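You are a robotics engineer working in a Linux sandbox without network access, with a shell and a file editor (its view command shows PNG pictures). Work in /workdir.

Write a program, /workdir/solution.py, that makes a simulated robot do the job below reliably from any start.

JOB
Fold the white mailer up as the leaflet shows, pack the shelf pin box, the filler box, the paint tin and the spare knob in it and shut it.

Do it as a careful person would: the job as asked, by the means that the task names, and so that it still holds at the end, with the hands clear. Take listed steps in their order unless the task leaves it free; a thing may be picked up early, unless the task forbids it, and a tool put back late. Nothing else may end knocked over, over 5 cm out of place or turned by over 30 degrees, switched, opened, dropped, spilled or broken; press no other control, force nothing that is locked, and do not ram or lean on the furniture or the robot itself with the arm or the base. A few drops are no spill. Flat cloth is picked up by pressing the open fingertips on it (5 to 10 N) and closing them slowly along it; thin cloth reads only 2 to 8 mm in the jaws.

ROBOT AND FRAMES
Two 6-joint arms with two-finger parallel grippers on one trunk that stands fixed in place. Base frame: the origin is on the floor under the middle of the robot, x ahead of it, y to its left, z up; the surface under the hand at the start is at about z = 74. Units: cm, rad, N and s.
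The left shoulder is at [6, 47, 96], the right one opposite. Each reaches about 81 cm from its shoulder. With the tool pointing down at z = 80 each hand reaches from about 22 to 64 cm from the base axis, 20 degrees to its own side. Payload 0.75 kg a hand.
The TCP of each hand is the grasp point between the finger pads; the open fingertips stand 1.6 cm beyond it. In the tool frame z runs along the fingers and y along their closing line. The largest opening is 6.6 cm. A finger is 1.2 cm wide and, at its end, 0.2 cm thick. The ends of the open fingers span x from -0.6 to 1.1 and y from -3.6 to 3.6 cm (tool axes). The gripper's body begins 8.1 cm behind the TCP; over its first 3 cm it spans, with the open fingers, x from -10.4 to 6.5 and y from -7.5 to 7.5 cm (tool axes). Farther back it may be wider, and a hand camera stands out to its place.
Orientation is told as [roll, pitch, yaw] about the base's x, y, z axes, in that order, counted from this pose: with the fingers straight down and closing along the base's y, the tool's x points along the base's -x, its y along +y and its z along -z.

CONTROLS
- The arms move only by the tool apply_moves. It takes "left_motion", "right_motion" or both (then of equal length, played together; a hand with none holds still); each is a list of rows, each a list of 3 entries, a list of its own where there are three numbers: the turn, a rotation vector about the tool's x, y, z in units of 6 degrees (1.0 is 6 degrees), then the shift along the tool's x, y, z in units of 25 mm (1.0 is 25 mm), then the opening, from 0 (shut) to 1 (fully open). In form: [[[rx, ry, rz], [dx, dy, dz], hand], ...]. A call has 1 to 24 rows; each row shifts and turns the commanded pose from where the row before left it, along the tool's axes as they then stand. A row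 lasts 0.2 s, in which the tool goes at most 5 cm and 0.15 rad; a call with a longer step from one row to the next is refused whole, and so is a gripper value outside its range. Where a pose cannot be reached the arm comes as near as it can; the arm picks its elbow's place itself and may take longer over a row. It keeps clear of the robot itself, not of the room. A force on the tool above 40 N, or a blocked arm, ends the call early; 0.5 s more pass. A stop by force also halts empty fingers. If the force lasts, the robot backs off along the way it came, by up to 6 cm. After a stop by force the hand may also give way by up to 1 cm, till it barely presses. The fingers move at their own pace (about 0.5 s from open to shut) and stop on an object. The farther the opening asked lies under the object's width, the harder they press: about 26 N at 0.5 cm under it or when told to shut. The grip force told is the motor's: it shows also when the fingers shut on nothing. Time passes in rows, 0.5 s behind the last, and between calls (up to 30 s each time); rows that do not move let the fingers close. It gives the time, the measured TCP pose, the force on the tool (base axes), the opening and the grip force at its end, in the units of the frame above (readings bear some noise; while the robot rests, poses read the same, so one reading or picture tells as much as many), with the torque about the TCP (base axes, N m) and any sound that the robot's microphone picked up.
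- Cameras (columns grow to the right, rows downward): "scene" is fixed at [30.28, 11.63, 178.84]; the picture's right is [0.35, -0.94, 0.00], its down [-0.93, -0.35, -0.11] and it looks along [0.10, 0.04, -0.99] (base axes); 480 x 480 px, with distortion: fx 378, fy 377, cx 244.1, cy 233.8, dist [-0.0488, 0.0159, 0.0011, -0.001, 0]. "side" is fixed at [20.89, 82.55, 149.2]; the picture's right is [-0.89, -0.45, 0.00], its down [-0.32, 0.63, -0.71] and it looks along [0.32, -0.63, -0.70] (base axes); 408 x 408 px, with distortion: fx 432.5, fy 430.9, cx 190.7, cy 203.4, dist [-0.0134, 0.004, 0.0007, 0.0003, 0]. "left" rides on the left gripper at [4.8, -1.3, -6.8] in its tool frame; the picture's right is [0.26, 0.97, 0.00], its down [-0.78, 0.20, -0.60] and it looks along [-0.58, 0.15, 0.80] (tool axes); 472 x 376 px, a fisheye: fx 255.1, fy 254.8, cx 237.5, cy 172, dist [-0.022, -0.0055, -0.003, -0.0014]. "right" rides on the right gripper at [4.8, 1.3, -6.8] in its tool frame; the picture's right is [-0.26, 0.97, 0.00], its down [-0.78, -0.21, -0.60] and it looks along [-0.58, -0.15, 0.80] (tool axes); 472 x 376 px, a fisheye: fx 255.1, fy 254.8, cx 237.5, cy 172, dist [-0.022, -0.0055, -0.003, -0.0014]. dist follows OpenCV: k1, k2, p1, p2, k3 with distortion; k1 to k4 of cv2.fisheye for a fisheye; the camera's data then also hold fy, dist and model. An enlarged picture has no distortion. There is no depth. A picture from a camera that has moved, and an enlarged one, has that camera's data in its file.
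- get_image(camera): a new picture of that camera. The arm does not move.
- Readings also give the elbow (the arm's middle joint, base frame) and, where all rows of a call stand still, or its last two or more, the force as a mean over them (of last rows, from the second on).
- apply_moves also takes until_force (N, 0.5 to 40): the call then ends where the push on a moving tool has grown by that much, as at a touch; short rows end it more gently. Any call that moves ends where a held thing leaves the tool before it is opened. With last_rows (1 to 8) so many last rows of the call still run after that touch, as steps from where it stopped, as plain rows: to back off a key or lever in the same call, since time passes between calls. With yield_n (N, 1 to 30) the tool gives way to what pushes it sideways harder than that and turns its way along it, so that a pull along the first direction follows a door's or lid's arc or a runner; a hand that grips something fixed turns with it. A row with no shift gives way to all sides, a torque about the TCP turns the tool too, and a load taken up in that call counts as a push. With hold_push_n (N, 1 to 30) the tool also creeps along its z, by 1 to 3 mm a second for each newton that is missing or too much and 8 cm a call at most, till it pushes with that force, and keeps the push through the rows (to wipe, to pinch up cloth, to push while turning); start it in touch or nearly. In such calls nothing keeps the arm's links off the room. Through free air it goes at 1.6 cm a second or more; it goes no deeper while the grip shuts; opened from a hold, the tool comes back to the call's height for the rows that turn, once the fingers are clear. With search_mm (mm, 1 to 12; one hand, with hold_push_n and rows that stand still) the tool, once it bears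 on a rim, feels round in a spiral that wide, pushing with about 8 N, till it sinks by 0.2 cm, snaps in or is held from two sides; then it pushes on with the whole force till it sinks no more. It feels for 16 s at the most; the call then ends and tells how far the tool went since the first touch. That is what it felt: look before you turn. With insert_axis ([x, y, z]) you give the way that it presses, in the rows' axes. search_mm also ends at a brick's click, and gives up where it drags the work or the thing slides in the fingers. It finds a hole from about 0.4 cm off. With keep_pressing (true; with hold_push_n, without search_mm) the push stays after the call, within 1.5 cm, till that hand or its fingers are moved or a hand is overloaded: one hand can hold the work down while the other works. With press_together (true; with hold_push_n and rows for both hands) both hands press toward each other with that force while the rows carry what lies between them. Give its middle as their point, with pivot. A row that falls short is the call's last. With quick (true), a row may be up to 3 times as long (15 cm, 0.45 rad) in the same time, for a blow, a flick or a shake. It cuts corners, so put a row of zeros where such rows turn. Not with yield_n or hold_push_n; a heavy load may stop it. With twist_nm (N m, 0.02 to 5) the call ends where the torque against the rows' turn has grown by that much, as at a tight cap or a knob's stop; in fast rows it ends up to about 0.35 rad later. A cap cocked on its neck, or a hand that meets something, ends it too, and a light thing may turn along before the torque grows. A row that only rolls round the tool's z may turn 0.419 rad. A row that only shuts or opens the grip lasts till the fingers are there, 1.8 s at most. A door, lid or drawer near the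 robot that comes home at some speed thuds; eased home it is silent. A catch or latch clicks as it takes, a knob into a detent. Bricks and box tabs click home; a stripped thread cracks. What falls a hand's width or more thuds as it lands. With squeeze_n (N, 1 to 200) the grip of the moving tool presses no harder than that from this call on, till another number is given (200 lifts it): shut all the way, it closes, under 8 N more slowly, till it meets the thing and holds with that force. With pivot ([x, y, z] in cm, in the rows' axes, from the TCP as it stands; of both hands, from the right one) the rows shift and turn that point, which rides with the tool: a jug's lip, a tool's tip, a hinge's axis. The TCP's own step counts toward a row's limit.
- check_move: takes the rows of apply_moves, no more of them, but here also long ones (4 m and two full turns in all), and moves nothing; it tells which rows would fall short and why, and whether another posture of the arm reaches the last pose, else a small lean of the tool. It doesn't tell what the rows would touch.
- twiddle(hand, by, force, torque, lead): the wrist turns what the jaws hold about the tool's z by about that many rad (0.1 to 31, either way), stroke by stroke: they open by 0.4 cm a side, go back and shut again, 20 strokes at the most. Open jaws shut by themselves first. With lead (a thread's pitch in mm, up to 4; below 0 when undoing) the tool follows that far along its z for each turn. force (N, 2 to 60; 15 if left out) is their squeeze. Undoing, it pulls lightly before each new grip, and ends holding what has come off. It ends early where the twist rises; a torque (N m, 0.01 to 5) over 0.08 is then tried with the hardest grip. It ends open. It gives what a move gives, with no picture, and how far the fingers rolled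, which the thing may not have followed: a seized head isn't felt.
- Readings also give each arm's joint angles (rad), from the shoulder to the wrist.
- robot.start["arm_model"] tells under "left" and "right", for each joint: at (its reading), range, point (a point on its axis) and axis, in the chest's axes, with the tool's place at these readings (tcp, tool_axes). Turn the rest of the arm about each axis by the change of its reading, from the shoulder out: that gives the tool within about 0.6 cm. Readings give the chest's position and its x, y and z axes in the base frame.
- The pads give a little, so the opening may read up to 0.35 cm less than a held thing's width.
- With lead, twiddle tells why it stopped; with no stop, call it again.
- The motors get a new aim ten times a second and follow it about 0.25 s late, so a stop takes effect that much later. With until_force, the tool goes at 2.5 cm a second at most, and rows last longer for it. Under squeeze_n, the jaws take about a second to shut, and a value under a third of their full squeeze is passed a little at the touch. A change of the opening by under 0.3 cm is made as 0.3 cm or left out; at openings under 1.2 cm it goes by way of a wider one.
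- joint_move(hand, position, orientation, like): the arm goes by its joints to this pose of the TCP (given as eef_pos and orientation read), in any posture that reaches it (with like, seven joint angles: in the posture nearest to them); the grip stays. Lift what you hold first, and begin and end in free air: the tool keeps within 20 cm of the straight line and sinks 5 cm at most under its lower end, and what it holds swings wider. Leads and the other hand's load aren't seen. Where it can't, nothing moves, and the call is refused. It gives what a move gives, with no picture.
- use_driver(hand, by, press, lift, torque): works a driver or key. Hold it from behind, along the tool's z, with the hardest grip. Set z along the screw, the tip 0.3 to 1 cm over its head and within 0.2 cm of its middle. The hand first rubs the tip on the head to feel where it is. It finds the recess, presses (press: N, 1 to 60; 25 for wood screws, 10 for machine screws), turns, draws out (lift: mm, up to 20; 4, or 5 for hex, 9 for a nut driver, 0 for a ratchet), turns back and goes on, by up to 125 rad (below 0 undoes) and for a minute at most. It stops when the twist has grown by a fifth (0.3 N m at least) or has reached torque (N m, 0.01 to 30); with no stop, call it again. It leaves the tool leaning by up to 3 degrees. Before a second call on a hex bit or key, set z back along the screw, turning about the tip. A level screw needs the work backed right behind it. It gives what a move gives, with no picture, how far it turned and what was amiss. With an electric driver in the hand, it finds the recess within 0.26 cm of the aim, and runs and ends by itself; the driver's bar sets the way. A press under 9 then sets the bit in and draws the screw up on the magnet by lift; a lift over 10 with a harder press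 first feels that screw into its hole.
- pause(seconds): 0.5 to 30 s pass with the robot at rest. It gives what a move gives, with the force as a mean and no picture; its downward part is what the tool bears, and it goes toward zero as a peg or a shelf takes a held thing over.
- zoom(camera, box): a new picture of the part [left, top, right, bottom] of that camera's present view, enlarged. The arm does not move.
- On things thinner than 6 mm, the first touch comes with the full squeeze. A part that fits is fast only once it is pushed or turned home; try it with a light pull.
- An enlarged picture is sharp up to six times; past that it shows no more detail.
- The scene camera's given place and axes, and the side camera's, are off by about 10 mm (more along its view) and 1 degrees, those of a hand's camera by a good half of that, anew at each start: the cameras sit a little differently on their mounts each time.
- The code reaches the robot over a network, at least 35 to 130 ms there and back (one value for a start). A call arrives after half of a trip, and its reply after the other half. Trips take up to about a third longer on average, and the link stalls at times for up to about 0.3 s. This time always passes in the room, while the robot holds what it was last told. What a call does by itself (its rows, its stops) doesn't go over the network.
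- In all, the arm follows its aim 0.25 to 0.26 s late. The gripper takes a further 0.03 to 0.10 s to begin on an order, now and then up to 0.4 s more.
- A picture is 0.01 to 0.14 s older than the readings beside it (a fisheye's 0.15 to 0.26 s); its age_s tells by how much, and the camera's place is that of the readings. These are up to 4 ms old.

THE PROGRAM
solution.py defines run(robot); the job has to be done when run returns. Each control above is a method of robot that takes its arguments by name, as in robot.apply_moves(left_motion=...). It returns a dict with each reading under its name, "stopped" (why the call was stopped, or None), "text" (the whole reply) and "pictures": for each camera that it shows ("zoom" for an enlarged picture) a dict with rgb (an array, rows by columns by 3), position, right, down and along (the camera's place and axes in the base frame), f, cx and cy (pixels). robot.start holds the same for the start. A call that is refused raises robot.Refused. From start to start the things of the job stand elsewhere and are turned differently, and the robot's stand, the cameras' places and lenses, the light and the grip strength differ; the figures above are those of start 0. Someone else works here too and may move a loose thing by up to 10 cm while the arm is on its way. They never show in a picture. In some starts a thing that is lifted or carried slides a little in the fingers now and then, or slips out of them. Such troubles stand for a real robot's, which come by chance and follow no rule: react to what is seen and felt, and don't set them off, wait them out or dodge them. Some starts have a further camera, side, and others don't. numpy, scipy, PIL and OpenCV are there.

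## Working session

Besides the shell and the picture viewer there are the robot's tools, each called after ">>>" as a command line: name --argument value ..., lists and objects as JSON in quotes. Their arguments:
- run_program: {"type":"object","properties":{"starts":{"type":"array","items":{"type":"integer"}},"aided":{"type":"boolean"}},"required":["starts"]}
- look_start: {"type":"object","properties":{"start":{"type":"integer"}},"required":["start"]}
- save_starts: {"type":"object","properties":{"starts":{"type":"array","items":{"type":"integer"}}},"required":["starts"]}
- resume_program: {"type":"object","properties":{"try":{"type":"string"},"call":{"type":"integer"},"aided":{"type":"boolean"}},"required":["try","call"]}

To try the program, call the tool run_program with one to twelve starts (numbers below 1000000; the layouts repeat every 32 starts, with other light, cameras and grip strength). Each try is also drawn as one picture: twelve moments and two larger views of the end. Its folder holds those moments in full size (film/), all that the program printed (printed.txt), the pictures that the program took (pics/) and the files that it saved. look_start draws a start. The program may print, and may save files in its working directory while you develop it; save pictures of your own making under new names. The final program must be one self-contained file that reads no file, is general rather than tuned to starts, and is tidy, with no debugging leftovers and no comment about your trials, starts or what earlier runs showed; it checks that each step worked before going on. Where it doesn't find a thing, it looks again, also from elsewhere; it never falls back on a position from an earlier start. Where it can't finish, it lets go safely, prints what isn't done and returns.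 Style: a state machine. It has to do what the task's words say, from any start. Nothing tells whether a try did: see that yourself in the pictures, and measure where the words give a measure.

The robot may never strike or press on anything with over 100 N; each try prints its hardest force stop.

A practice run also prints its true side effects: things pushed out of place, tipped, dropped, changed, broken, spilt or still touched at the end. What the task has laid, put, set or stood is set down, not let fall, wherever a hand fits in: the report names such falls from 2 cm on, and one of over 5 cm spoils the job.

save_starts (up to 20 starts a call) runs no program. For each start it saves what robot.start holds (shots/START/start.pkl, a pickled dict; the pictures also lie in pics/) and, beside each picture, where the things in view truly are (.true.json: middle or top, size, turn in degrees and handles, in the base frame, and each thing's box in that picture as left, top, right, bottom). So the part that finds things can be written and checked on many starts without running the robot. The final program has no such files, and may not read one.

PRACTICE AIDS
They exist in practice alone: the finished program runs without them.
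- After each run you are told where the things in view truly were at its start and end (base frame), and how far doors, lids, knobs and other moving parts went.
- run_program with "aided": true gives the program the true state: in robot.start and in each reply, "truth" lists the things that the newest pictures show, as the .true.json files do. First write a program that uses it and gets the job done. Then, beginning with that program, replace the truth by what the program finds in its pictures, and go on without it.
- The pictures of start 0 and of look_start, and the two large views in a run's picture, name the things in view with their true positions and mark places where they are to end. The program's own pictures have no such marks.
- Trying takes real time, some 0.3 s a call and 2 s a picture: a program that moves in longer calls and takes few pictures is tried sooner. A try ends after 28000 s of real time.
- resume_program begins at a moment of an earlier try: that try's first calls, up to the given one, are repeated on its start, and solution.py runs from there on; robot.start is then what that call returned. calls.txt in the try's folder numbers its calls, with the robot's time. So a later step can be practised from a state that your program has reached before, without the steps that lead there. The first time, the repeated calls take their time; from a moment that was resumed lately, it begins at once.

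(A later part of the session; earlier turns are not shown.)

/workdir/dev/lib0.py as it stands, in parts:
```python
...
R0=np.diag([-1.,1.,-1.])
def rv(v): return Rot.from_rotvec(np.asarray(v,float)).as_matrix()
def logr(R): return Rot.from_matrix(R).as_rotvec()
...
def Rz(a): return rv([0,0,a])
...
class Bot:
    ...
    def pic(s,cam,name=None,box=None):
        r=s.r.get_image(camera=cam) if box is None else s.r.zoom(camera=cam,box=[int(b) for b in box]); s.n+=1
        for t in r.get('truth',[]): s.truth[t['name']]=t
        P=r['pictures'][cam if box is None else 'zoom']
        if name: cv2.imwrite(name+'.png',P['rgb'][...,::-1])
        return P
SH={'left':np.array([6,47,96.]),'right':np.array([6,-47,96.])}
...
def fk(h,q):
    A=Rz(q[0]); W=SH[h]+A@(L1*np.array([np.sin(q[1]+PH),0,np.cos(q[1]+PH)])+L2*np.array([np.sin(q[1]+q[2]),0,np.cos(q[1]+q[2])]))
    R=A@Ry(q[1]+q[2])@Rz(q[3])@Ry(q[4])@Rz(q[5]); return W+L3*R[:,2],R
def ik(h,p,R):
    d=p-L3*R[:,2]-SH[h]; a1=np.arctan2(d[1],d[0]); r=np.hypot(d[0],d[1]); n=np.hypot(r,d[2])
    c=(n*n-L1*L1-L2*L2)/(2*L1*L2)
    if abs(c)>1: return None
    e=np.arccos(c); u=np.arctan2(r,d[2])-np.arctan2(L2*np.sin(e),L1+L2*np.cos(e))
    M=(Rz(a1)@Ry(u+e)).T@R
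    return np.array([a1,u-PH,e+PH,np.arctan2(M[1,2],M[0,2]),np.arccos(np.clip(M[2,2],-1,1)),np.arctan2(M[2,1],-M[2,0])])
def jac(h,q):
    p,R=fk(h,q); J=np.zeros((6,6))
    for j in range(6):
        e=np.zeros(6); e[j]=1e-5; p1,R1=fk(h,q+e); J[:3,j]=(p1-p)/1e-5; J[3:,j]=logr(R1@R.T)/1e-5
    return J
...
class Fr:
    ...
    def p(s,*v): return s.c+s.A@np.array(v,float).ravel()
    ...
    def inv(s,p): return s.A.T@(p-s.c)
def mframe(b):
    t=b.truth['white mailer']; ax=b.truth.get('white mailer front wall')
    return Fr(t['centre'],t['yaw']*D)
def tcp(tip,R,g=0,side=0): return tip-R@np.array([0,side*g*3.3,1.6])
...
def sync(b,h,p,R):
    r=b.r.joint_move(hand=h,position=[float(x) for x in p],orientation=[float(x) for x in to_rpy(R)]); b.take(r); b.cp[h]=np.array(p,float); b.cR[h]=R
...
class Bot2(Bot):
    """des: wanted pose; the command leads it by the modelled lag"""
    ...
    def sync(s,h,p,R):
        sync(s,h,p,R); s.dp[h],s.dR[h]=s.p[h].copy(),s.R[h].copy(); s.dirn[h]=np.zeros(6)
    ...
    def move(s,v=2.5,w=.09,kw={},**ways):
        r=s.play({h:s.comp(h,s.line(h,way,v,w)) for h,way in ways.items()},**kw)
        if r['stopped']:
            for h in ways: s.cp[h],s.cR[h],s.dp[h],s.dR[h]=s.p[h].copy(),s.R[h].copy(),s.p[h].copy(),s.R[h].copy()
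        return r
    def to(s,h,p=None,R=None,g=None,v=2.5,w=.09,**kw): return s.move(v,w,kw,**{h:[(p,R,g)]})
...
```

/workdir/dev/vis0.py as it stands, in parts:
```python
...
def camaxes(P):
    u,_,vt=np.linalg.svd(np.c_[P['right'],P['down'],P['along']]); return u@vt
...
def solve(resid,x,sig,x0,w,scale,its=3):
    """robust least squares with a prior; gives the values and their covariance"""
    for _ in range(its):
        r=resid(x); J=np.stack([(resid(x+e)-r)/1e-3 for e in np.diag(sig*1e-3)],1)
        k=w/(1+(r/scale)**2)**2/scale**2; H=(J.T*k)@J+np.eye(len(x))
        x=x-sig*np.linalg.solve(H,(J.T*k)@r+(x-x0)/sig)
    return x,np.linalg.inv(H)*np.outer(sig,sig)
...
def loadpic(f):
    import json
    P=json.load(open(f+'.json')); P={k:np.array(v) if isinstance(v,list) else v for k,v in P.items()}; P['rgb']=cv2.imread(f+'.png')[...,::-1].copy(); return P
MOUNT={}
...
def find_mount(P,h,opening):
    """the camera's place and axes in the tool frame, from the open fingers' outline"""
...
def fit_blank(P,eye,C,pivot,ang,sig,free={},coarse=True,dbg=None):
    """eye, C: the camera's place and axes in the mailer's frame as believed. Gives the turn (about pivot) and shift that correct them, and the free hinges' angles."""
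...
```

View /workdir/tmp/a.png

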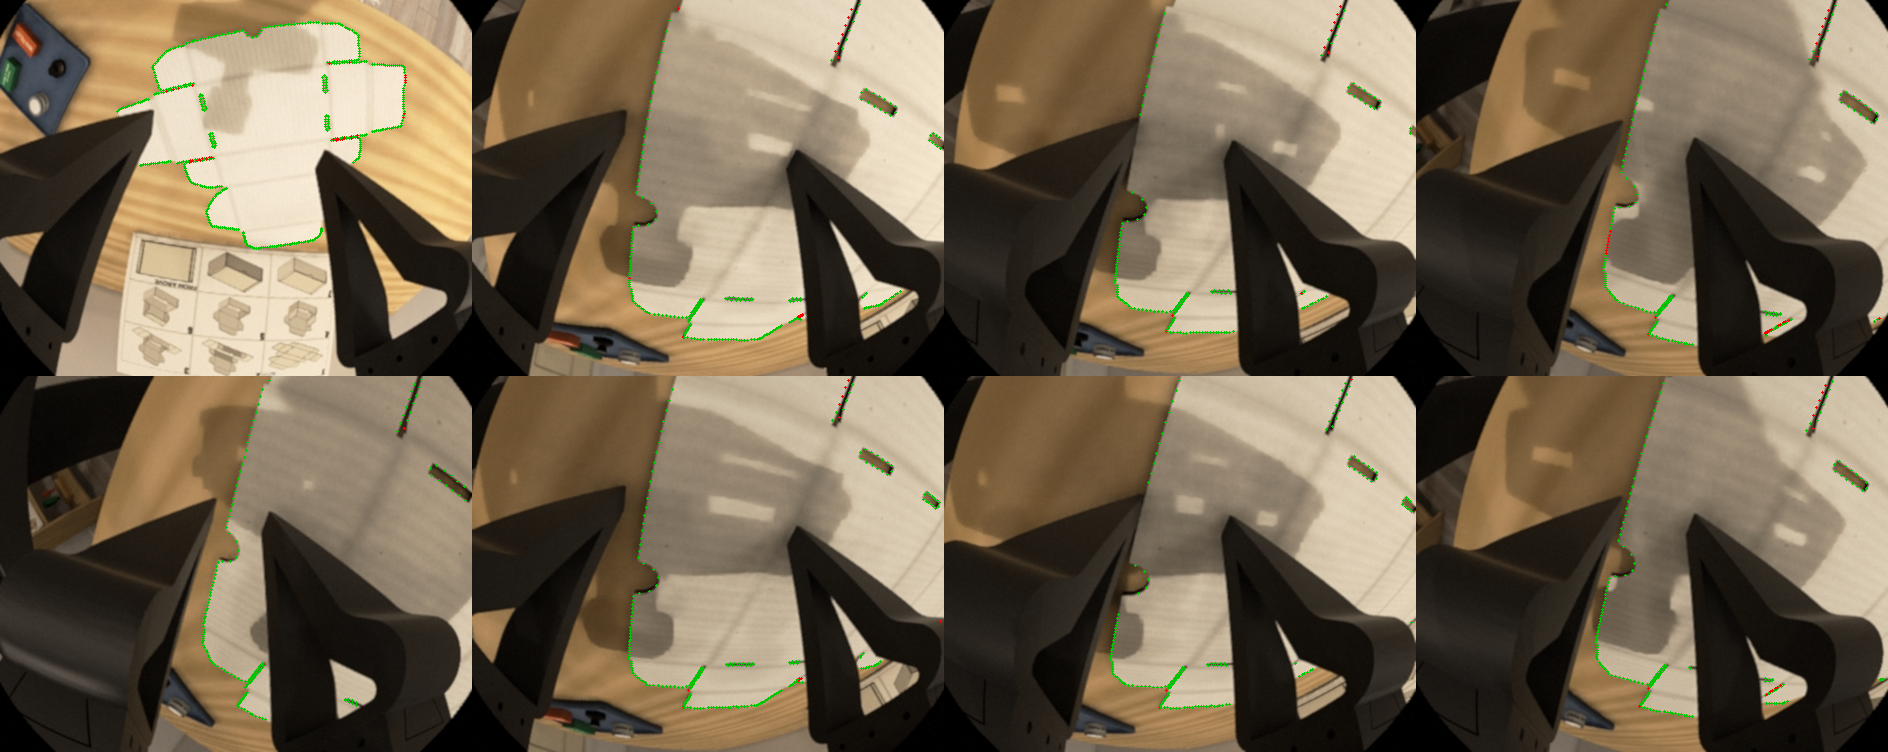

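```bash
cd /workdir && python - <<'EOF'
import pickle,numpy as np
s=pickle.load(open('shots/16/start.pkl','rb'))
for j in s['arm_model']['left']['joints'] if 'joints' in s['arm_model']['left'] else s['arm_model']['left']: print(j)
print(s['arm_model']['left'].keys() if hasattr(s['arm_model']['left'],'keys') else '')
import json
for n in range(32):
    t=[x for x in json.load(open(f'shots/{n}/pics/000_scene.true.json')) if x['name']=='white mailer'] if isinstance(json.load(open(f'shots/{n}/pics/000_scene.true.json')),list) else None
    print(n,t[0]['centre'][:2],t[0]['yaw'],end=' | ') if t else print(n,'?',end=' | ')
EOF
cat > dev/e1.py <<'EOF'
def run(robot):
    b=Bot2(robot); M=mframe(b); b.init(); rng=np.random.default_rng(1); log=[dict(robot.start),dict(b.truth)]
    for h in('left','right'):
        home=b.dp[h].copy(),b.dR[h].copy(); n=0
        if h=='right': b.to('left',[35,50,100])
        for k in range(3000):
            tip=M.p(rng.uniform(-12,12),rng.uniform(-10,10),rng.uniform(3,12)); az=rng.uniform(-np.pi,np.pi); ti=rng.uniform(0,45)*D
            R=rv(np.array([np.cos(az),np.sin(az),0])*ti)@Rz(rng.uniform(-120,120)*D)@R0; p=tcp(tip,R); q=ik(h,p,R)
            if q is None or abs(q[3])>1.3 or not .45<q[4]<2.0 or abs(q[5])>2.6 or q[2]<.5 or (p-L3*R[:,2])[0]<22 or (p-L3*R[:,2])[0]>56: continue
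            q0=ik(h,b.dp[h],b.dR[h])
            if abs(q[5]-q0[5])>1.5: continue
            if (p+R@[-10.4,0,-8])[2]<78 or (p+R@[6.5,0,-6.5])[2]<77 or (p+R@[-10.4,0,-8])[0]>60: continue
            r=b.to(h,p,R,1,v=4,w=.13)
            if 'short' in r['text']: print(r['text'][:300]); b.sync(h,b.p[h]+[0,0,2],b.R[h]); continue
            P=b.pic(h); log.append(dict(h=h,P=P,p=b.p[h],R=b.R[h],q=b.q[h],dp=p,dR=R,F=b.F[h],dirn=b.dirn[h].copy(),cp=b.cp[h],cR=b.cR[h])); n+=1
            if n>=(40 if h=='left' else 25): break
        b.to(h,b.dp[h]+[0,0,10]); b.to(h,*home)
    pickle.dump(log,open('log.pkl','wb'))
EOF
cat dev/lib0.py dev/vis0.py dev/e1.py > solution.py; python dev/fake.py 16 | tail -3
```

```text
at
range
point
axis
slides
tcp
tool_axes
dict_keys(['at', 'range', 'point', 'axis', 'slides', 'tcp', 'tool_axes'])
0 ? | 1 ? | 2 ? | 3 ? | 4 ? | 5 ? | 6 ? | 7 ? | 8 ? | 9 ? | 10 ? | 11 ? | 12 ? | 13 ? | 14 ? | 15 ? | 16 ? | 17 ? | 18 ? | 19 ? | 20 ? | 21 ? | 22 ? | 23 ? | 24 ? | 25 ? | 26 ? | 27 ? | 28 ? | 29 ? | 30 ? | 31 ? | Traceback (most recent call last):
  File "/workdir/dev/fake.py", line 32, in <module>
    os.chdir('/workdir/tmp'); f=Fake(int(sys.argv[1])); runpy.run_path('/workdir/solution.py')['run'](f); print('FAKE ok',f.n,'calls',f.st['time'])
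                                                        ~~~~~~~~~~~~~~~~~~~~~~~~~~~~~~~~~~~~~~~~~~~~~^^^
  File "/workdir/solution.py", line 340, in run
    r=b.to(h,p,R,1,v=4,w=.13)
  File "/workdir/solution.py", line 161, in to
    def to(s,h,p=None,R=None,g=None,v=2.5,w=.09,**kw): return s.move(v,w,kw,**{h:[(p,R,g)]})
                                                              ~~~~~~^^^^^^^^^^^^^^^^^^^^^^^^
  File "/workdir/solution.py", line 157, in move
    r=s.play({h:s.comp(h,s.line(h,way,v,w)) for h,way in ways.items()},**kw)
  File "/workdir/solution.py", line 47, in play
    r=s.r.apply_moves(**a,**kw); s.n+=1; s.take(r)
  File "/workdir/dev/fake.py", line 25, in apply_moves
    assert np.linalg.norm(d)<=2 and np.linalg.norm(r)*6*L.D<=.15 and 0<=g<=1,(r,d,g)
           ^^^^^^^^^^^^^^^^^^^^^^^^^^^^^^^^^^^^^^^^^^^^^^^^^^^^^^^^^^^^^^^^^
AssertionError: ([0.26803302281513236, -1.378679433408421, -0.3586452686407259], [-0.45306471323852576, 0.26211490491878503, -0.8745200212530729], 1.0)
```

```bash
cd /workdir && python - <<'EOF'
import pickle,numpy as np,json
s=pickle.load(open('shots/16/start.pkl','rb'))
print(s['arm_model']['left']['range'],s['arm_model']['right']['range'])
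print(open('shots/16/pics/000_scene.true.json').read()[:700])
EOF
sed -i 's/r=b.to(h,p,R,1,v=4,w=.13)/r=b.to(h,p,R,1,v=3.5,w=.11)/' dev/e1.py; cat dev/lib0.py dev/vis0.py dev/e1.py > solution.py; python dev/fake.py 16 | tail -3
```

```text
[[-3.05433, 3.05433], [-1.81514, 1.22173], [0.0, 0.0], [0.03491, 3.10669], [-3.05433, 3.05433], [-1.8326, 2.19911], [-3.05433, 3.05433]] [[-3.05433, 3.05433], [-1.81514, 1.22173], [0.0, 0.0], [0.03491, 3.10669], [-3.05433, 3.05433], [-1.8326, 2.19911], [-3.05433, 3.05433]]
{"time_s": 0.0, "things": [{"name": "white mailer", "centre": [39.1, 18.8, 74.1], "size": [17.6, 10.8, 0.3], "yaw": -100.0, "tilt": 0, "foot_top_z": [74.0, 74.3], "box": [180, 247, 238, 310]}, {"name": "shelf pin box", "centre": [37.2, -7.9, 75.4], "size": [5.2, 3.6, 2.0], "yaw": -5.0, "tilt": 0, "foot_top_z": [74.4, 76.4], "box": [297, 207, 312, 227]}, {"name": "white mailer inside", "top": [39.5, 18.8, 74.3], "size": [13.2, 8.1], "yaw": -100.0}, {"name": "filler box", "centre": [44.7, -9.9, 75.3], "size": [7.2, 2.4, 1.8], "yaw": 78.0, "tilt": 0, "foot_top_z": [74.4, 76.2], "box": [289, 182, 300, 192]}, {"name": "paint tin", "centre": [35.8, -17.4, 75.5], "size": [3.5, 3.5, 2.2], "yaw": -9.Traceback (most recent call last):
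  File "/workdir/dev/fake.py", line 32, in <module>
    os.chdir('/workdir/tmp'); f=Fake(int(sys.argv[1])); runpy.run_path('/workdir/solution.py')['run'](f); print('FAKE ok',f.n,'calls',f.st['time'])
                                                        ~~~~~~~~~~~~~~~~~~~~~~~~~~~~~~~~~~~~~~~~~~~~~^^^
  File "/workdir/solution.py", line 344, in run
    b.to(h,b.dp[h]+[0,0,10]); b.to(h,*home)
    ~~~~^^^^^^^^^^^^^^^^^^^^
  File "/workdir/solution.py", line 161, in to
    def to(s,h,p=None,R=None,g=None,v=2.5,w=.09,**kw): return s.move(v,w,kw,**{h:[(p,R,g)]})
                                                              ~~~~~~^^^^^^^^^^^^^^^^^^^^^^^^
  File "/workdir/solution.py", line 157, in move
    r=s.play({h:s.comp(h,s.line(h,way,v,w)) for h,way in ways.items()},**kw)
                ~~~~~~^^^^^^^^^^^^^^^^^^^^^
  File "/workdir/solution.py", line 149, in comp
    if q is None: raise RuntimeError('out of reach %s %s'%(h,p))
                  ^^^^^^^^^^^^^^^^^^^^^^^^^^^^^^^^^^^^^^^^^^^^^^
RuntimeError: out of reach right [44.47  8.07 92.98]
```

```bash
cd /workdir && cat >> dev/lib0.py <<'EOF'
def _glide(s,h,p,R,g=None,v=4.,w=.12):
    q0=ik(h,s.dp[h],s.dR[h]); q1=ik(h,p,R); g0=s.g[h]; g=g0 if g is None else g; n=1
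    while True:
        P=[fk(h,q0+(q1-q0)*k/n) for k in range(n+1)]
        if all(np.linalg.norm(a[0]-b[0])<v and np.linalg.norm(logr(a[1].T@b[1]))<w for a,b in zip(P,P[1:])): break
        n+=1
    return s.move(v*1.01,w*1.01,{},**{h:[(*x,g0+(g-g0)*(k+1)/n) for k,x in enumerate(P[1:])]})
Bot2.glide=_glide
EOF
sed -i 's/r=b.to(h,p,R,1,v=3.5,w=.11)/r=b.glide(h,p,R,1)/; s/b.to(h,b.dp\[h\]+\[0,0,10\]); b.to(h,\*home)/b.glide(h,*home)/; s/rng.uniform(3,12)/rng.uniform(5,12)/' dev/e1.py; cat dev/lib0.py dev/vis0.py dev/e1.py > solution.py; python dev/fake.py 16 | tail -3; python - <<'EOF'
import json
for n in range(32):
    t=[x for x in json.load(open(f'/workdir/shots/{n}/pics/000_scene.true.json'))['things'] if x['name']=='white mailer']
    print(n,t[0]['centre'][:2],t[0]['yaw'],end=' | ') if t else print(n,'?',end=' | ')
EOF
```

```text
0 [49.4, 24.3] 16.0 | 1 [36.7, 27.5] -70.0 | 2 [37.4, 20.1] -53.0 | 3 [42.1, 33.7] 171.0 | 4 [48.7, 24.7] -35.0 | 5 [36.3, 36.9] -117.0 | 6 [43.3, 39.6] -79.0 | 7 [41.6, 24.2] 36.0 | 8 [49.5, 31.0] -164.0 | 9 [46.1, 20.5] -67.0 | 10 [51.5, 25.9] -1.0 | 11 [38.5, 36.0] -126.0 | 12 [37.9, 25.6] -151.0 | 13 [43.0, 25.9] -58.0 | 14 [44.6, 30.2] -60.0 | 15 [32.9, 23.6] -66.0 | 16 [39.1, 18.8] -100.0 | 17 [39.3, 21.0] 21.0 | 18 [42.7, 36.2] -117.0 | 19 [30.8, 18.2] -98.0 | 20 [45.7, 27.2] -71.0 | 21 [44.6, 22.9] -69.0 | 22 [41.3, 24.6] -92.0 | 23 [38.9, 35.2] -96.0 | 24 [41.7, 33.4] -77.0 | 25 [49.2, 24.1] -55.0 | 26 [42.3, 16.3] -143.0 | 27 [34.2, 44.4] -111.0 | 28 [38.7, 35.4] -70.0 | 29 [46.4, 25.6] -66.0 | 30 [43.4, 19.2] -84.0 | 31 [44.1, 35.2] -133.0 | Traceback (most recent call last):
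  File "/workdir/dev/fake.py", line 32, in <module>
    os.chdir('/workdir/tmp'); f=Fake(int(sys.argv[1])); runpy.run_path('/workdir/solution.py')['run'](f); print('FAKE ok',f.n,'calls',f.st['time'])
                                                        ~~~~~~~~~~~~~~~~~~~~~~~~~~~~~~~~~~~~~~~~~~~~~^^^
  File "/workdir/solution.py", line 348, in run
    r=b.glide(h,p,R,1)
  File "/workdir/solution.py", line 176, in _glide
    return s.move(v*1.01,w*1.01,{},**{h:[(*x,g0+(g-g0)*(k+1)/n) for k,x in enumerate(P[1:])]})
           ~~~~~~^^^^^^^^^^^^^^^^^^^^^^^^^^^^^^^^^^^^^^^^^^^^^^^^^^^^^^^^^^^^^^^^^^^^^^^^^^^^^
  File "/workdir/solution.py", line 157, in move
    r=s.play({h:s.comp(h,s.line(h,way,v,w)) for h,way in ways.items()},**kw)
  File "/workdir/solution.py", line 47, in play
    r=s.r.apply_moves(**a,**kw); s.n+=1; s.take(r)
  File "/workdir/dev/fake.py", line 25, in apply_moves
    assert np.linalg.norm(d)<=2 and np.linalg.norm(r)*6*L.D<=.15 and 0<=g<=1,(r,d,g)
           ^^^^^^^^^^^^^^^^^^^^^^^^^^^^^^^^^^^^^^^^^^^^^^^^^^^^^^^^^^^^^^^^^
AssertionError: ([-0.4234194286583885, 0.5439917355726289, 0.5756392165739194], [1.5238660373801232, 0.6878952840144731, -1.2037356174988174], 1.0)
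```

>>> run_program --starts '[16]' --aided true

```text
start 16: the program crashed; ended at 155 s after 125 calls; force stops 0; side effects: none; picture: runs/016_start16/film.png
truly, at the start (base frame, cm): white mailer middle [39.1, 18.8, 74.1], turned -100.0 degrees; shelf pin box middle [37.2, -7.9, 75.4], turned -5.0 degrees; white mailer inside top [39.5, 18.8, 74.3], turned -100.0 degrees; filler box middle [44.7, -9.9, 75.3], turned 78.0 degrees; paint tin middle [35.8, -17.4, 75.5], turned -9.0 degrees; spare knob middle [43.1, -19.0, 75.5], turned -9.0 degrees; shallow blue tray middle [40.2, -13.2, 74.7], turned -9.0 degrees; white mailer right front ear middle [29.3, 9.5, 74.1], turned to -0.0 degrees (shut 90.0, open 0.0); white mailer right outer wall middle [37.2, 7.2, 74.1], turned to -0.0 degrees (shut 90.0, open 0.0); white mailer front wall middle [30.9, 20.2, 74.1], turned to 0.0 degrees (shut 90.0, open 0.0); white mailer right wall top middle [36.6, 4.0, 74.1], turned to 0.0 degrees (shut 90.0, open 0.0); white mailer right inner wall middle [36.1, 0.9, 74.1], turned to 0.0 degrees (shut 90.0, open 0.0); white mailer right back ear middle [45.4, 6.8, 74.1], turned to 0.0 degrees (shut 90.0, open 0.0); white mailer back wall middle [47.3, 17.4, 74.1], turned to -0.0 degrees (shut 90.0, open 0.0); white mailer left front ear middle [32.8, 30.9, 74.1], turned to -0.0 degrees (shut 90.0, open 0.0); white mailer left outer wall middle [41.0, 30.4, 74.1], turned to -0.0 degrees (shut 90.0, open 0.0)
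truly, at the end (base frame, cm): white mailer middle [39.1, 18.8, 74.1], turned -100.0 degrees; shelf pin box middle [37.2, -7.9, 75.4], turned -5.0 degrees; white mailer inside top [39.5, 18.8, 74.3], turned -100.0 degrees; filler box middle [44.7, -9.9, 75.3], turned 78.0 degrees; paint tin middle [35.8, -17.4, 75.5], turned -9.0 degrees; spare knob middle [43.1, -19.0, 75.5], turned -9.0 degrees; white mailer right back ear middle [45.4, 6.8, 74.1], turned to 0.0 degrees (shut 90.0, open 0.0); white mailer back wall middle [47.3, 17.4, 74.1], turned to -0.0 degrees (shut 90.0, open 0.0); white mailer right outer wall middle [37.2, 7.2, 74.1], turned to -0.0 degrees (shut 90.0, open 0.0); white mailer right lid wing middle [53.8, 6.4, 74.1], turned to 0.0 degrees (shut 90.0, open 0.0); white mailer right wall top middle [36.6, 4.0, 74.1], turned to 0.0 degrees (shut 90.0, open 0.0); white mailer lid middle [55.3, 16.1, 74.1], turned to -0.0 degrees (shut 90.0, open 0.0); white mailer right inner wall middle [36.1, 0.9, 74.1], turned to 0.0 degrees (shut 90.0, open 0.0); white mailer right front ear middle [29.3, 9.5, 74.1], turned to -0.0 degrees (shut 90.0, open 0.0); white mailer front wall middle [30.9, 20.2, 74.1], turned to 0.0 degrees (shut 90.0, open 0.0); white mailer left back ear middle [48.9, 28.2, 74.1], turned to 0.0 degrees (shut 90.0, open 0.0)
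truly, parts that move: white mailer right front ear turns from 90 (shut) to 0 (open) degrees: -0 at the start, -0 to -0 on the way, -0 at the end; white mailer right outer wall turns from 90 (shut) to 0 (open) degrees: -0 at the start, -0 to -0 on the way, -0 at the end; white mailer front wall turns from 90 (shut) to 0 (open) degrees: 0 at the start, 0 to 0 on the way, 0 at the end; white mailer right wall top turns from 90 (shut) to 0 (open) degrees: 0 at the start, 0 to 0 on the way, 0 at the end; white mailer right inner wall turns from 90 (shut) to 0 (open) degrees: 0 at the start, 0 to 0 on the way, 0 at the end; white mailer right back ear turns from 90 (shut) to 0 (open) degrees: 0 at the start, 0 to 0 on the way, 0 at the end; white mailer back wall turns from 90 (shut) to 0 (open) degrees: -0 at the start, -0 to -0 on the way, -0 at the end; white mailer left front ear turns from 90 (shut) to 0 (open) degrees: -0 at the start, -0 to -0 on the way, -0 at the end
Traceback (most recent call last):
  File "solution.py", line 348, in run
    r=b.glide(h,p,R,1)
  File "solution.py", line 176, in _glide
    return s.move(v*1.01,w*1.01,{},**{h:[(*x,g0+(g-g0)*(k+1)/n) for k,x in enumerate(P[1:])]})
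           ~~~~~~^^^^^^^^^^^^^^^^^^^^^^^^^^^^^^^^^^^^^^^^^^^^^^^^^^^^^^^^^^^^^^^^^^^^^^^^^^^^^
  File "solution.py", line 157, in move
    r=s.play({h:s.comp(h,s.line(h,way,v,w)) for h,way in ways.items()},**kw)
  File "solution.py", line 47, in play
    r=s.r.apply_moves(**a,**kw); s.n+=1; s.take(r)
Refused: row 1 steps farther than a row can; nothing moved
```

```bash
cd /workdir && cat > dev/t2.py <<'EOF'
exec(open('/workdir/dev/lib0.py').read()); exec(open('/workdir/dev/vis0.py').read())
import glob
M=Fr((39.1,18.8),-100*D); out={}
for h,off in(('left',[4.63,-1.39,-6.75]),('right',[4.88,1.28,-6.76])):
    P=loadpic('runs/016_start16/pics/000_'+h); mp,mA,q=find_mount(P,h,6.6); print(mp,q); L=[]
    for f in sorted(glob.glob('runs/016_start16/pics/*%s.json'%h)):
        P=loadpic(f[:-5]); Rr=camaxes(P)@MOUNT[h][1].T; pr=P['position']-Rr@off
        R=M.A.T@Rr; p=M.inv(pr)
        r=fit_blank(P,p+R@mp,R@mA,p+R@[0,0,1.6],{},np.r_[[.6]*3,[3*D]*3])
        if r is None: continue
        Rt=r['cam'][1]@mA.T; pt=r['cam'][0]-Rt@mp; q=ik(h,pr,Rr)
        e=np.r_[M.p(pt)-pr,logr(M.A@Rt@Rr.T)/D]
        if len(L)<14: print(f[-13:-9],q,'e',e,'tool',Rr.T@e[3:],'%.2f %.0f'%(r['share'],r['n']))
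        if r['share']>.7 and r['n']>50: L.append((q,pr,Rr,e,r['sd']))
    out[h]=L; print(len(L))
pickle.dump(out,open('tmp/survey.pkl','wb'))
EOF
python dev/t2.py
```

```text
[ 4.24 -0.84 -5.83] 1.0
000_ [-0.9   0.29  1.35 -0.    1.53 -0.9 ] e [-0.49 -0.57 -0.05 -1.08 -1.77 -2.79] tool [ 1.03 -1.82  2.77] 0.91 244
004_ [-0.52  0.7   1.37 -0.28  1.04 -0.06] e [-0.37 -0.52  0.27 -0.   -2.52 -2.67] tool [-0.77 -1.68  3.18] 0.92 168
007_ [-0.71  0.34  2.03 -0.93  0.46 -0.08] e [ 0.09 -0.14 -0.12  0.94 -3.14 -2.63] tool [-0.41 -1.21  4.01] 0.94 205
009_ [-0.61  0.59  1.51  0.11  1.08 -0.26] e [-0.54 -0.9  -0.13 -1.85 -1.6  -2.89] tool [ 1.05 -2.48  2.67] 0.93 176
012_ [-0.24  0.24  2.19 -0.83  0.56 -1.03] e [ 0.01  0.2  -0.01  1.49 -2.92 -2.38] tool [ 1.39 -1.03  3.66] 0.90 193
014_ [-0.93  0.55  1.5   0.21  1.44 -2.05] e [-0.28 -0.51 -0.43 -2.13  0.03 -2.53] tool [1.85 1.33 2.4 ] 0.90 125
016_ [-0.43  0.58  1.43 -0.1   1.25 -1.67] e [ 0.   -0.24 -0.02 -0.08 -2.53 -2.73] tool [ 2.23 -1.02  2.8 ] 0.93 190
019_ [-0.48  0.38  1.74 -0.14  1.   -0.34] e [-0.02 -0.26  0.02 -0.23 -2.1  -1.88] tool [ 0.05 -1.87  2.12] 0.93 235
021_ [-0.94  0.56  1.61  0.74  0.73 -0.24] e [-0.67 -0.33  0.13 -0.66  0.12 -2.97] tool [ 0.94 -2.03  2.07] 0.95 116
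023_ [-1.05  0.22  2.01  0.23  0.67 -0.45] e [-0.25 -0.74  0.02 -0.5  -2.13 -3.85] tool [-0.01 -2.15  3.87] 0.92 208
026_ [-0.81  0.31  1.97 -0.21  0.71 -0.34] e [-0.32 -0.34  0.02 -0.45 -2.9  -3.58] tool [-0.21 -2.15  4.1 ] 0.93 222
028_ [-0.4   0.76  1.26 -0.13  1.61 -0.1 ] e [-0.33 -0.78 -0.41 -1.53 -2.8  -2.65] tool [-0.73 -2.93  2.85] 0.90 222
031_ [-1.02  0.63  1.37  0.46  1.19  0.07] e [-0.37 -0.32 -0.16 -0.46 -0.17 -2.41] tool [-0.28 -1.41  2.  ] 0.95 200
033_ [-1.12  0.58  1.62  0.43  1.3  -1.13] e [-0.5  -0.59 -0.31 -0.7   0.23 -3.88] tool [ 1.31 -1.72  3.3 ] 0.93 243
41
[ 5.05  2.13 -6.81] 0.9722222222222222
00_r [ 0.9   0.28  1.39 -0.    1.5   0.9 ] e [-0.19 -0.22  0.03 -0.05  0.32 -1.35] tool [0.02 0.35 1.34] 0.84 97
03_r [ 0.96  0.94  0.8  -0.05  0.81  0.39] e [-0.15 -0.46  0.24 -0.27  0.98 -1.91] tool [0.77 0.62 1.92] 0.92 158
05_r [ 1.07  0.96  0.87  0.18  0.96 -0.95] e [ 0.09 -0.15  0.2   0.16  0.53 -1.87] tool [ 0.23 -0.01  1.93] 0.82 164
07_r [ 0.87  0.95  0.82  0.33  0.77 -0.26] e [-0.35 -0.21  0.01 -0.51  0.68 -0.46] tool [0.1  0.69 0.67] 0.91 172
10_r [1.15 0.95 0.95 0.28 0.86 0.55] e [ 0.5  -0.04  0.43  0.34  0.05 -0.94] tool [-0.18 -0.49  0.85] 0.89 177
12_r [1.15 0.92 1.04 0.49 0.52 0.4 ] e [ 0.06 -0.06  0.11  0.01  0.67 -1.19] tool [ 0.18 -0.26  1.33] 0.92 209
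14_r [ 1.21  0.9   0.96 -0.17  0.86  0.72] e [-0.01 -0.04  0.03  0.81  0.96 -1.46] tool [-0.49  0.12  1.86] 0.90 216
16_r [ 1.26  0.86  0.93 -0.34  0.93  0.97] e [-0.04 -0.13 -0.03  0.26  0.66 -1.13] tool [0.11 0.33 1.29] 0.91 244
18_r [ 1.1   0.74  1.3  -0.43  0.55  1.56] e [ 0.03 -0.21  0.08 -0.21  0.19 -1.5 ] tool [ 0.8  -0.52  1.19] 0.94 173
21_r [ 1.23  1.01  0.64 -0.4   1.29  0.14] e [ 0.07 -0.11  0.12  0.81  0.04 -1.69] tool [ 0.06 -0.05  1.87] 0.91 210
23_r [ 1.19  1.    0.71  0.    1.18 -0.43] e [ 0.07 -0.2   0.14 -0.03  0.16 -1.59] tool [0.21 0.19 1.57] 0.91 218
25_r [1.   1.02 0.87 0.43 0.55 1.01] e [ 0.   -0.1   0.24 -0.21  0.49 -0.78] tool [ 0.31 -0.26  0.85] 0.93 159
28_r [ 1.01  0.82  1.06  0.06  0.63 -0.17] e [-0.02 -0.15  0.12  0.62  0.89 -1.73] tool [ 0.19 -0.1   2.03] 0.92 171
30_r [ 1.08  0.93  1.08 -0.72  0.63 -0.19] e [-0.05 -0.27  0.13  0.71  0.96 -1.67] tool [-0.44  0.46  1.95] 0.89 168
21
```

```bash
cd /workdir && cat > dev/t3.py <<'EOF'
exec(open('/workdir/dev/lib0.py').read()); exec(open('/workdir/dev/vis0.py').read())
S=pickle.load(open('tmp/survey.pkl','rb'))
def skew(v): return np.array([[0,-v[2],v[1]],[v[2],0,-v[0]],[-v[1],v[0],0]])
def feats(h,q,p,R):
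    J=jac(h,q); J[3:]/=D; F={}
    tg=J[2]/50  # lever of a load at the tool
    F['off']=(J,[.02]*6)
    F['base']=(np.r_[np.c_[np.eye(3),-skew(p-SH[h])],np.c_[np.zeros((3,3)),np.eye(3)/D]],[.3]*3+[.01]*3)
    F['tool']=(np.r_[np.c_[R,np.zeros((3,3))],np.c_[np.zeros((3,3)),R/D]],[.3]*3+[.02]*3)
    F['lin']=(J*q,[.02]*6)
    F['sin']=(np.c_[J*np.sin(q),J*np.cos(q)],[.02]*12)
    F['sin2']=(np.c_[J*np.sin(2*q),J*np.cos(2*q)],[.01]*12)
    F['sag']=(J*tg,[.04]*6)
    F['lash']=(J*np.tanh(tg*50/2),[.01]*6)
    F['poslin']=(np.kron(np.eye(6),(p-[40,20,82])/20),[.3]*9+[1.]*9)
    F['qlin']=(np.kron(np.eye(6),q-[-.6,.5,1.6,0,1,-.5]),[.3]*18+[1.]*18)
    F['qsin']=(np.kron(np.eye(6),np.r_[np.sin(q),np.cos(q)]),[.3]*36+[1.]*36)
    return F
W=np.array([.05]*3+[.2]*3)
for h in S:
  Fs=[feats(h,*l[:3]) for l in S[h]]; E=np.array([l[3] for l in S[h]])
  print(h,E.mean(0),E.std(0))
  for use in(['base'],['off','base'],['off','base','tool'],['off','base','tool','sag'],['off','base','tool','sag','lash'],['off','base','tool','lin'],['off','base','tool','sag','lin'],['off','base','tool','sag','sin'],['off','base','tool','sag','sin','sin2'],['off','base','tool','poslin'],['off','base','tool','qlin'],['off','base','tool','qsin']):
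    A=np.array([np.hstack([F[k][0]*F[k][1] for k in use]) for F in Fs])/W[:,None]; Y=E/W; res=[]
    for i in range(len(E)):
        m=np.arange(len(E))!=i; a=A[m].reshape(-1,A.shape[2]); x=np.linalg.solve(a.T@a+np.eye(a.shape[1]),a.T@Y[m].ravel()); res.append((A[i]@x-Y[i])*W)
    print(use,np.std(res,0),np.median(np.abs(res),0)*1.48)
EOF
python dev/t3.py
```

```text
left [-0.23 -0.39 -0.13 -0.45 -1.86 -2.82] [0.25 0.28 0.19 0.77 1.1  0.61]
['base'] [0.29 0.34 0.2  0.79 1.12 0.62] [0.28 0.33 0.2  0.81 1.49 1.01]
['off', 'base'] [0.2  0.22 0.1  0.52 0.46 0.62] [0.14 0.19 0.09 0.45 0.5  0.69]
['off', 'base', 'tool'] [0.19 0.22 0.1  0.53 0.46 0.62] [0.13 0.23 0.11 0.47 0.48 0.71]
['off', 'base', 'tool', 'sag'] [0.19 0.22 0.1  0.47 0.4  0.57] [0.1  0.23 0.09 0.6  0.34 0.57]
['off', 'base', 'tool', 'sag', 'lash'] [0.19 0.22 0.1  0.47 0.41 0.57] [0.11 0.24 0.1  0.57 0.41 0.58]
['off', 'base', 'tool', 'lin'] [0.16 0.19 0.12 0.44 0.38 0.57] [0.14 0.22 0.09 0.47 0.41 0.57]
['off', 'base', 'tool', 'sag', 'lin'] [0.16 0.2  0.11 0.43 0.38 0.56] [0.14 0.23 0.08 0.44 0.37 0.53]
['off', 'base', 'tool', 'sag', 'sin'] [0.16 0.2  0.11 0.44 0.41 0.58] [0.17 0.22 0.08 0.47 0.41 0.62]
['off', 'base', 'tool', 'sag', 'sin', 'sin2'] [0.16 0.2  0.11 0.44 0.4  0.59] [0.17 0.22 0.08 0.42 0.4  0.56]
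['off', 'base', 'tool', 'poslin'] [0.17 0.21 0.1  0.47 0.45 0.67] [0.18 0.24 0.1  0.42 0.42 0.73]
['off', 'base', 'tool', 'qlin'] [0.16 0.22 0.1  0.49 0.47 0.54] [0.13 0.27 0.08 0.52 0.47 0.61]
['off', 'base', 'tool', 'qsin'] [0.18 0.22 0.1  0.48 0.48 0.57] [0.16 0.24 0.09 0.42 0.6  0.56]
right [-0.01 -0.17  0.12  0.12  0.48 -1.34] [0.22 0.1  0.1  0.37 0.34 0.4 ]
['base'] [0.21 0.12 0.12 0.39 0.36 0.42] [0.16 0.13 0.09 0.4  0.4  0.49]
['off', 'base'] [0.21 0.1  0.1  0.43 0.38 0.4 ] [0.1  0.09 0.05 0.43 0.36 0.49]
['off', 'base', 'tool'] [0.2  0.1  0.1  0.42 0.41 0.39] [0.12 0.08 0.11 0.33 0.43 0.43]
['off', 'base', 'tool', 'sag'] [0.2  0.1  0.1  0.41 0.38 0.4 ] [0.12 0.06 0.1  0.51 0.37 0.44]
['off', 'base', 'tool', 'sag', 'lash'] [0.2  0.11 0.1  0.42 0.39 0.41] [0.11 0.06 0.11 0.5  0.38 0.49]
['off', 'base', 'tool', 'lin'] [0.18 0.15 0.1  0.38 0.37 0.36] [0.14 0.1  0.09 0.33 0.46 0.41]
['off', 'base', 'tool', 'sag', 'lin'] [0.19 0.15 0.11 0.39 0.39 0.35] [0.15 0.12 0.1  0.44 0.43 0.37]
['off', 'base', 'tool', 'sag', 'sin'] [0.19 0.15 0.12 0.39 0.42 0.39] [0.16 0.11 0.13 0.49 0.47 0.42]
['off', 'base', 'tool', 'sag', 'sin', 'sin2'] [0.19 0.16 0.13 0.39 0.44 0.38] [0.17 0.09 0.15 0.44 0.44 0.46]
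['off', 'base', 'tool', 'poslin'] [0.2  0.12 0.1  0.34 0.43 0.45] [0.22 0.1  0.07 0.36 0.4  0.46]
['off', 'base', 'tool', 'qlin'] [0.22 0.12 0.1  0.38 0.42 0.4 ] [0.21 0.12 0.08 0.42 0.46 0.47]
['off', 'base', 'tool', 'qsin'] [0.25 0.11 0.11 0.37 0.48 0.48] [0.26 0.11 0.11 0.44 0.54 0.55]
```

```bash
cd /workdir && cat >> dev/t3.py <<'EOF'
print()
for h in S:
  L=S[h]; Fs=[feats(h,*l[:3]) for l in L]; E=np.array([l[3] for l in L]); Q=np.array([l[0] for l in L]); dq=np.sign(np.diff(Q,axis=0,prepend=Q[:1]))
  for F,d in zip(Fs,dq): F['dir']=(F['off'][0]*d,[.01]*6)
  for use in(['off','base','tool','dir'],['off','base','tool','dir','sag'],['off','base','tool','dir','sag','lash'],['off','base','tool','dir','sag','lin']):
    A=np.array([np.hstack([F[k][0]*F[k][1] for k in use]) for F in Fs])/W[:,None]; Y=E/W; res=[]
    for i in range(len(E)):
        m=np.arange(len(E))!=i; a=A[m].reshape(-1,A.shape[2]); x=np.linalg.solve(a.T@a+np.eye(a.shape[1]),a.T@Y[m].ravel()); res.append((A[i]@x-Y[i])*W)
    print(use,np.std(res,0),np.median(np.abs(res),0)*1.48); print((x*np.concatenate([Fs[0][k][1] for k in use])).reshape(-1,6)/D)
  if h=='left':
    for l,d in list(zip(L,dq))[:41]: print(l[0],d.astype(int),np.linalg.solve(jac(h,l[0]),np.r_[l[3][:3],l[3][3:]*D])/D)
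EOF
python dev/t3.py | sed -n '27,200p'
```

```text
['off', 'base', 'tool', 'dir'] [0.16 0.17 0.09 0.34 0.34 0.38] [0.18 0.21 0.09 0.27 0.3  0.37]
[[ -0.53   0.52  -0.26   0.29  -1.94   1.05]
 [-32.17  16.18  -7.5    0.09  -0.56  -0.13]
 [  4.74  -2.08  -4.94   0.1    0.18   1.05]
 [ -0.23  -0.1   -0.21  -0.37  -0.17  -0.41]]
['off', 'base', 'tool', 'dir', 'sag'] [0.16 0.18 0.08 0.33 0.32 0.38] [0.18 0.24 0.07 0.34 0.31 0.41]
[[ -0.53   1.86  -0.62   0.29  -1.96   1.04]
 [-35.63  19.19  14.71  -0.11  -0.86  -0.13]
 [  4.27  -2.27   5.2    0.14   0.11   1.04]
 [ -0.23  -0.08  -0.19  -0.35  -0.13  -0.4 ]
 [ -0.     0.7   -0.31  -1.62  -2.12   0.  ]]
['off', 'base', 'tool', 'dir', 'sag', 'lash'] [0.16 0.18 0.08 0.34 0.32 0.38] [0.17 0.24 0.07 0.36 0.32 0.43]
[[ -0.54   1.49  -0.49   0.27  -1.98   1.04]
 [-34.81  19.54  14.94  -0.11  -0.87  -0.14]
 [  4.4   -2.3    5.45   0.14   0.12   1.04]
 [ -0.23  -0.08  -0.19  -0.36  -0.13  -0.41]
 [ -0.     0.7   -0.33  -0.91  -2.89   0.  ]
 [ -0.    -0.37   0.12  -0.09   0.11   0.  ]]
['off', 'base', 'tool', 'dir', 'sag', 'lin'] [0.15 0.17 0.09 0.33 0.33 0.38] [0.17 0.23 0.08 0.33 0.3  0.33]
[[ -0.66   1.54   0.96   0.31  -1.75   1.02]
 [-29.31  15.15   3.29  -0.    -0.72  -0.16]
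 [  4.04  -2.48  -1.59   0.14   0.08   1.02]
 [ -0.2   -0.07  -0.15  -0.33  -0.12  -0.36]
 [ -0.     0.73   0.23  -0.87  -1.97   0.  ]
 [ -0.19  -0.28  -0.59  -0.21  -0.23  -0.11]]
[-0.9   0.29  1.35 -0.    1.53 -0.9 ] [0 0 0 0 0 0] [-1.32 -1.09  1.68  0.76 -2.53  1.43]
[-0.52  0.7   1.37 -0.28  1.04 -0.06] [ 1  1  1 -1 -1  1] [-1.15 -1.38  1.9   0.95 -2.4   1.71]
[-0.71  0.34  2.03 -0.93  0.46 -0.08] [-1 -1  1 -1 -1 -1] [-0.7   0.02  0.09  1.05 -1.64  2.52]
[-0.61  0.59  1.51  0.11  1.08 -0.26] [ 1  1 -1  1  1 -1] [-1.06 -1.33  2.64 -0.39 -3.86  1.68]
[-0.24  0.24  2.19 -0.83  0.56 -1.03] [ 1 -1  1 -1 -1 -1] [-0.39 -0.69  1.05 -0.1  -2.15  3.54]
[-0.93  0.55  1.5   0.21  1.44 -2.05] [-1  1 -1  1  1 -1] [-0.48 -0.72  1.59 -0.46 -3.02  1.83]
[-0.43  0.58  1.43 -0.1   1.25 -1.67] [ 1  1 -1 -1 -1  1] [-0.78 -1.19  1.91  1.17 -2.91  1.72]
[-0.48  0.38  1.74 -0.14  1.   -0.34] [-1 -1  1 -1 -1  1] [-0.66 -0.83  1.33  0.65 -2.35  1.16]
[-0.94  0.56  1.61  0.74  0.73 -0.24] [-1  1 -1  1 -1  1] [-0.3  -1.3   2.06 -0.02 -2.58  1.49]
[-1.05  0.22  2.01  0.23  0.67 -0.45] [-1 -1  1 -1 -1 -1] [-1.24 -0.04  0.52  2.11 -2.18  0.95]
[-0.81  0.31  1.97 -0.21  0.71 -0.34] [ 1  1 -1 -1  1  1] [-1.35 -0.84  1.44  1.54 -2.75  1.69]
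[-0.4   0.76  1.26 -0.13  1.61 -0.1 ] [ 1  1 -1  1  1  1] [-1.31 -1.73  3.12  0.4  -4.37  1.9 ]
[-1.02  0.63  1.37  0.46  1.19  0.07] [-1 -1  1  1 -1  1] [-0.53 -0.65  1.5   0.29 -1.96  1.06]
[-1.12  0.58  1.62  0.43  1.3  -1.13] [-1 -1  1 -1  1 -1] [-1.19 -0.39  1.16  0.68 -2.21  1.77]
[-0.81  0.62  1.38  0.38  1.16 -0.43] [ 1  1 -1 -1 -1  1] [-1.73 -1.06  2.42  1.17 -2.29 -0.04]
[-0.69  0.18  2.23  0.36  0.65 -1.3 ] [ 1 -1  1 -1 -1 -1] [-1.1  -0.3   0.44  0.98 -1.82  1.84]
[-0.89  0.62  1.45 -0.12  1.08 -1.8 ] [-1  1 -1 -1  1 -1] [-0.89 -1.26  2.57  1.62 -3.34  1.87]
[-0.42  0.45  1.83 -0.3   1.06 -2.24] [ 1 -1  1 -1 -1 -1] [-1.29 -0.58  0.89  1.04 -2.56  2.15]
[-0.71  0.66  1.47  0.29  1.13 -0.76] [-1  1 -1  1  1  1] [-0.84 -0.84  1.77  0.58 -2.73  1.27]
[-0.93  0.31  2.09  0.71  1.03 -1.84] [-1 -1  1  1 -1 -1] [-1.01  0.05  0.25  0.21 -1.84  2.02]
[-1.04  0.61  1.55  0.75  0.94 -0.45] [-1  1 -1  1 -1  1] [-1.01 -0.94  2.05  1.09 -2.18  0.08]
[-0.57  0.45  1.83  0.08  1.05  0.37] [ 1 -1  1 -1  1  1] [-0.77 -0.68  1.24  1.08 -2.52  1.26]
[-0.68  0.47  1.69 -0.03  1.46  1.28] [-1  1 -1 -1  1  1] [-0.69 -0.74  1.62  0.73 -3.01  0.79]
[-0.64  0.55  1.6   0.02  0.99  1.11] [ 1  1 -1  1 -1 -1] [-1.05 -0.96  1.55  0.97 -1.63  1.61]
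[-0.44  0.37  1.87 -0.29  0.99  1.73] [ 1 -1  1 -1 -1  1] [-1.2  -0.39  0.55  1.7  -2.54  0.78]
[-0.72  0.38  2.13 -1.05  0.6   0.83] [-1  1  1 -1 -1 -1] [-0.88 -0.48  0.9   0.9  -2.51  2.36]
[-0.37  0.4   1.87 -0.35  1.03  1.58] [ 1  1 -1  1  1  1] [-0.76 -0.87  1.65  0.08 -3.06  1.67]
[-0.86  0.53  1.73  0.    0.52  0.85] [-1  1 -1  1 -1 -1] [-0.53 -0.75  1.27  0.96 -1.38  1.75]
[-0.66  0.79  1.12 -0.04  1.27  0.75] [ 1  1 -1 -1  1 -1] [-1.09 -1.47  3.04  0.85 -4.12  1.91]
[-0.57  0.36  2.01 -0.73  0.79 -0.4 ] [ 1 -1  1 -1 -1 -1] [-0.84 -0.48  0.77  0.8  -2.39  2.8 ]
[-0.74  0.15  2.13 -0.04  0.81  1.05] [-1 -1  1  1  1  1] [-0.91 -0.44  0.9   0.31 -2.31  0.75]
[-0.33  0.59  1.57 -0.44  1.11  0.72] [ 1  1 -1 -1  1 -1] [-1.03 -1.38  2.28  0.99 -2.86  2.77]
[-0.59  0.61  1.5   0.08  1.41  1.32] [-1  1 -1  1  1  1] [-0.81 -0.8   1.76  0.53 -3.14  1.44]
[-0.59  0.48  1.69  0.05  1.17  1.06] [ 1 -1  1 -1 -1 -1] [-0.84 -0.58  1.03  0.88 -2.    2.02]
[-0.53  0.46  1.77 -0.4   0.82  0.57] [ 1 -1  1 -1 -1 -1] [-0.87 -0.75  1.2   1.44 -2.1   2.24]
[-0.43  0.57  1.55 -0.18  1.69  1.5 ] [ 1  1 -1  1  1  1] [-0.82 -0.97  1.71  0.52 -3.36  1.25]
[-0.65  0.57  1.66  0.24  1.3   0.78] [-1  1  1  1 -1 -1] [-0.52 -0.66  1.23  0.11 -2.    2.08]
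[-0.5   0.6   1.63 -0.78  1.08  1.11] [ 1  1 -1 -1 -1  1] [-0.79 -0.75  1.32  1.48 -2.33  1.66]
[-0.42  0.77  1.22 -0.12  1.37  0.2 ] [ 1  1 -1  1  1 -1] [-0.79 -1.5   2.86 -0.24 -3.44  2.85]
[-0.76  0.58  1.39 -0.08  0.87 -0.52] [-1 -1  1  1 -1 -1] [-0.67 -1.04  1.67  0.12 -2.3   2.8 ]
[-0.84  0.49  1.71 -0.19  0.76 -1.88] [-1 -1  1 -1 -1 -1] [-1.03 -0.55  0.99  1.11 -2.5   2.11]
['off', 'base', 'tool', 'dir'] [0.19 0.09 0.08 0.32 0.28 0.2 ] [0.16 0.1  0.07 0.38 0.16 0.23]
[[ -0.52  -0.36   0.45   0.22   0.44   0.35]
 [-25.07  19.73 -20.94   0.19  -0.13  -0.13]
 [ -2.25   5.55 -11.    -0.01  -0.18   0.35]
 [ -0.09  -0.05  -0.1   -0.25  -0.2   -0.38]]
['off', 'base', 'tool', 'dir', 'sag'] [0.19 0.09 0.08 0.33 0.28 0.2 ] [0.16 0.1  0.08 0.39 0.27 0.25]
[[ -0.54  -0.07   0.6    0.19   0.35   0.34]
 [-26.94  19.36 -15.81   0.39  -0.22  -0.13]
 [ -2.01   5.36  -7.51  -0.03  -0.21   0.34]
 [ -0.09  -0.05  -0.1   -0.23  -0.2   -0.37]
 [  0.     0.02   0.24  -1.14  -0.76   0.  ]]
['off', 'base', 'tool', 'dir', 'sag', 'lash'] [0.19 0.1  0.08 0.34 0.3  0.2 ] [0.17 0.1  0.08 0.35 0.27 0.24]
[[ -0.54   0.08   0.5    0.2    0.42   0.33]
 [-27.35  18.66 -13.85   0.47  -0.26  -0.14]
 [ -2.29   5.6   -7.64  -0.03  -0.23   0.33]
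 [ -0.09  -0.05  -0.1   -0.22  -0.19  -0.38]
 [  0.     0.02   0.37  -0.01  -1.3    0.  ]
 [  0.    -0.02  -0.12  -0.14   0.15   0.  ]]
['off', 'base', 'tool', 'dir', 'sag', 'lin'] [0.19 0.11 0.09 0.34 0.31 0.2 ] [0.15 0.09 0.1  0.35 0.35 0.26]
[[ -0.29  -0.16   0.22   0.13   0.16   0.37]
 [-29.58  16.58 -12.77   0.17  -0.05  -0.07]
 [ -2.58   5.64  -7.4   -0.02  -0.21   0.37]
 [ -0.08  -0.05  -0.1   -0.25  -0.2   -0.29]
 [  0.     0.09   0.26  -3.24  -1.29   0.  ]
 [ -0.3    0.11   0.17   0.53   0.16  -0.18]]
```

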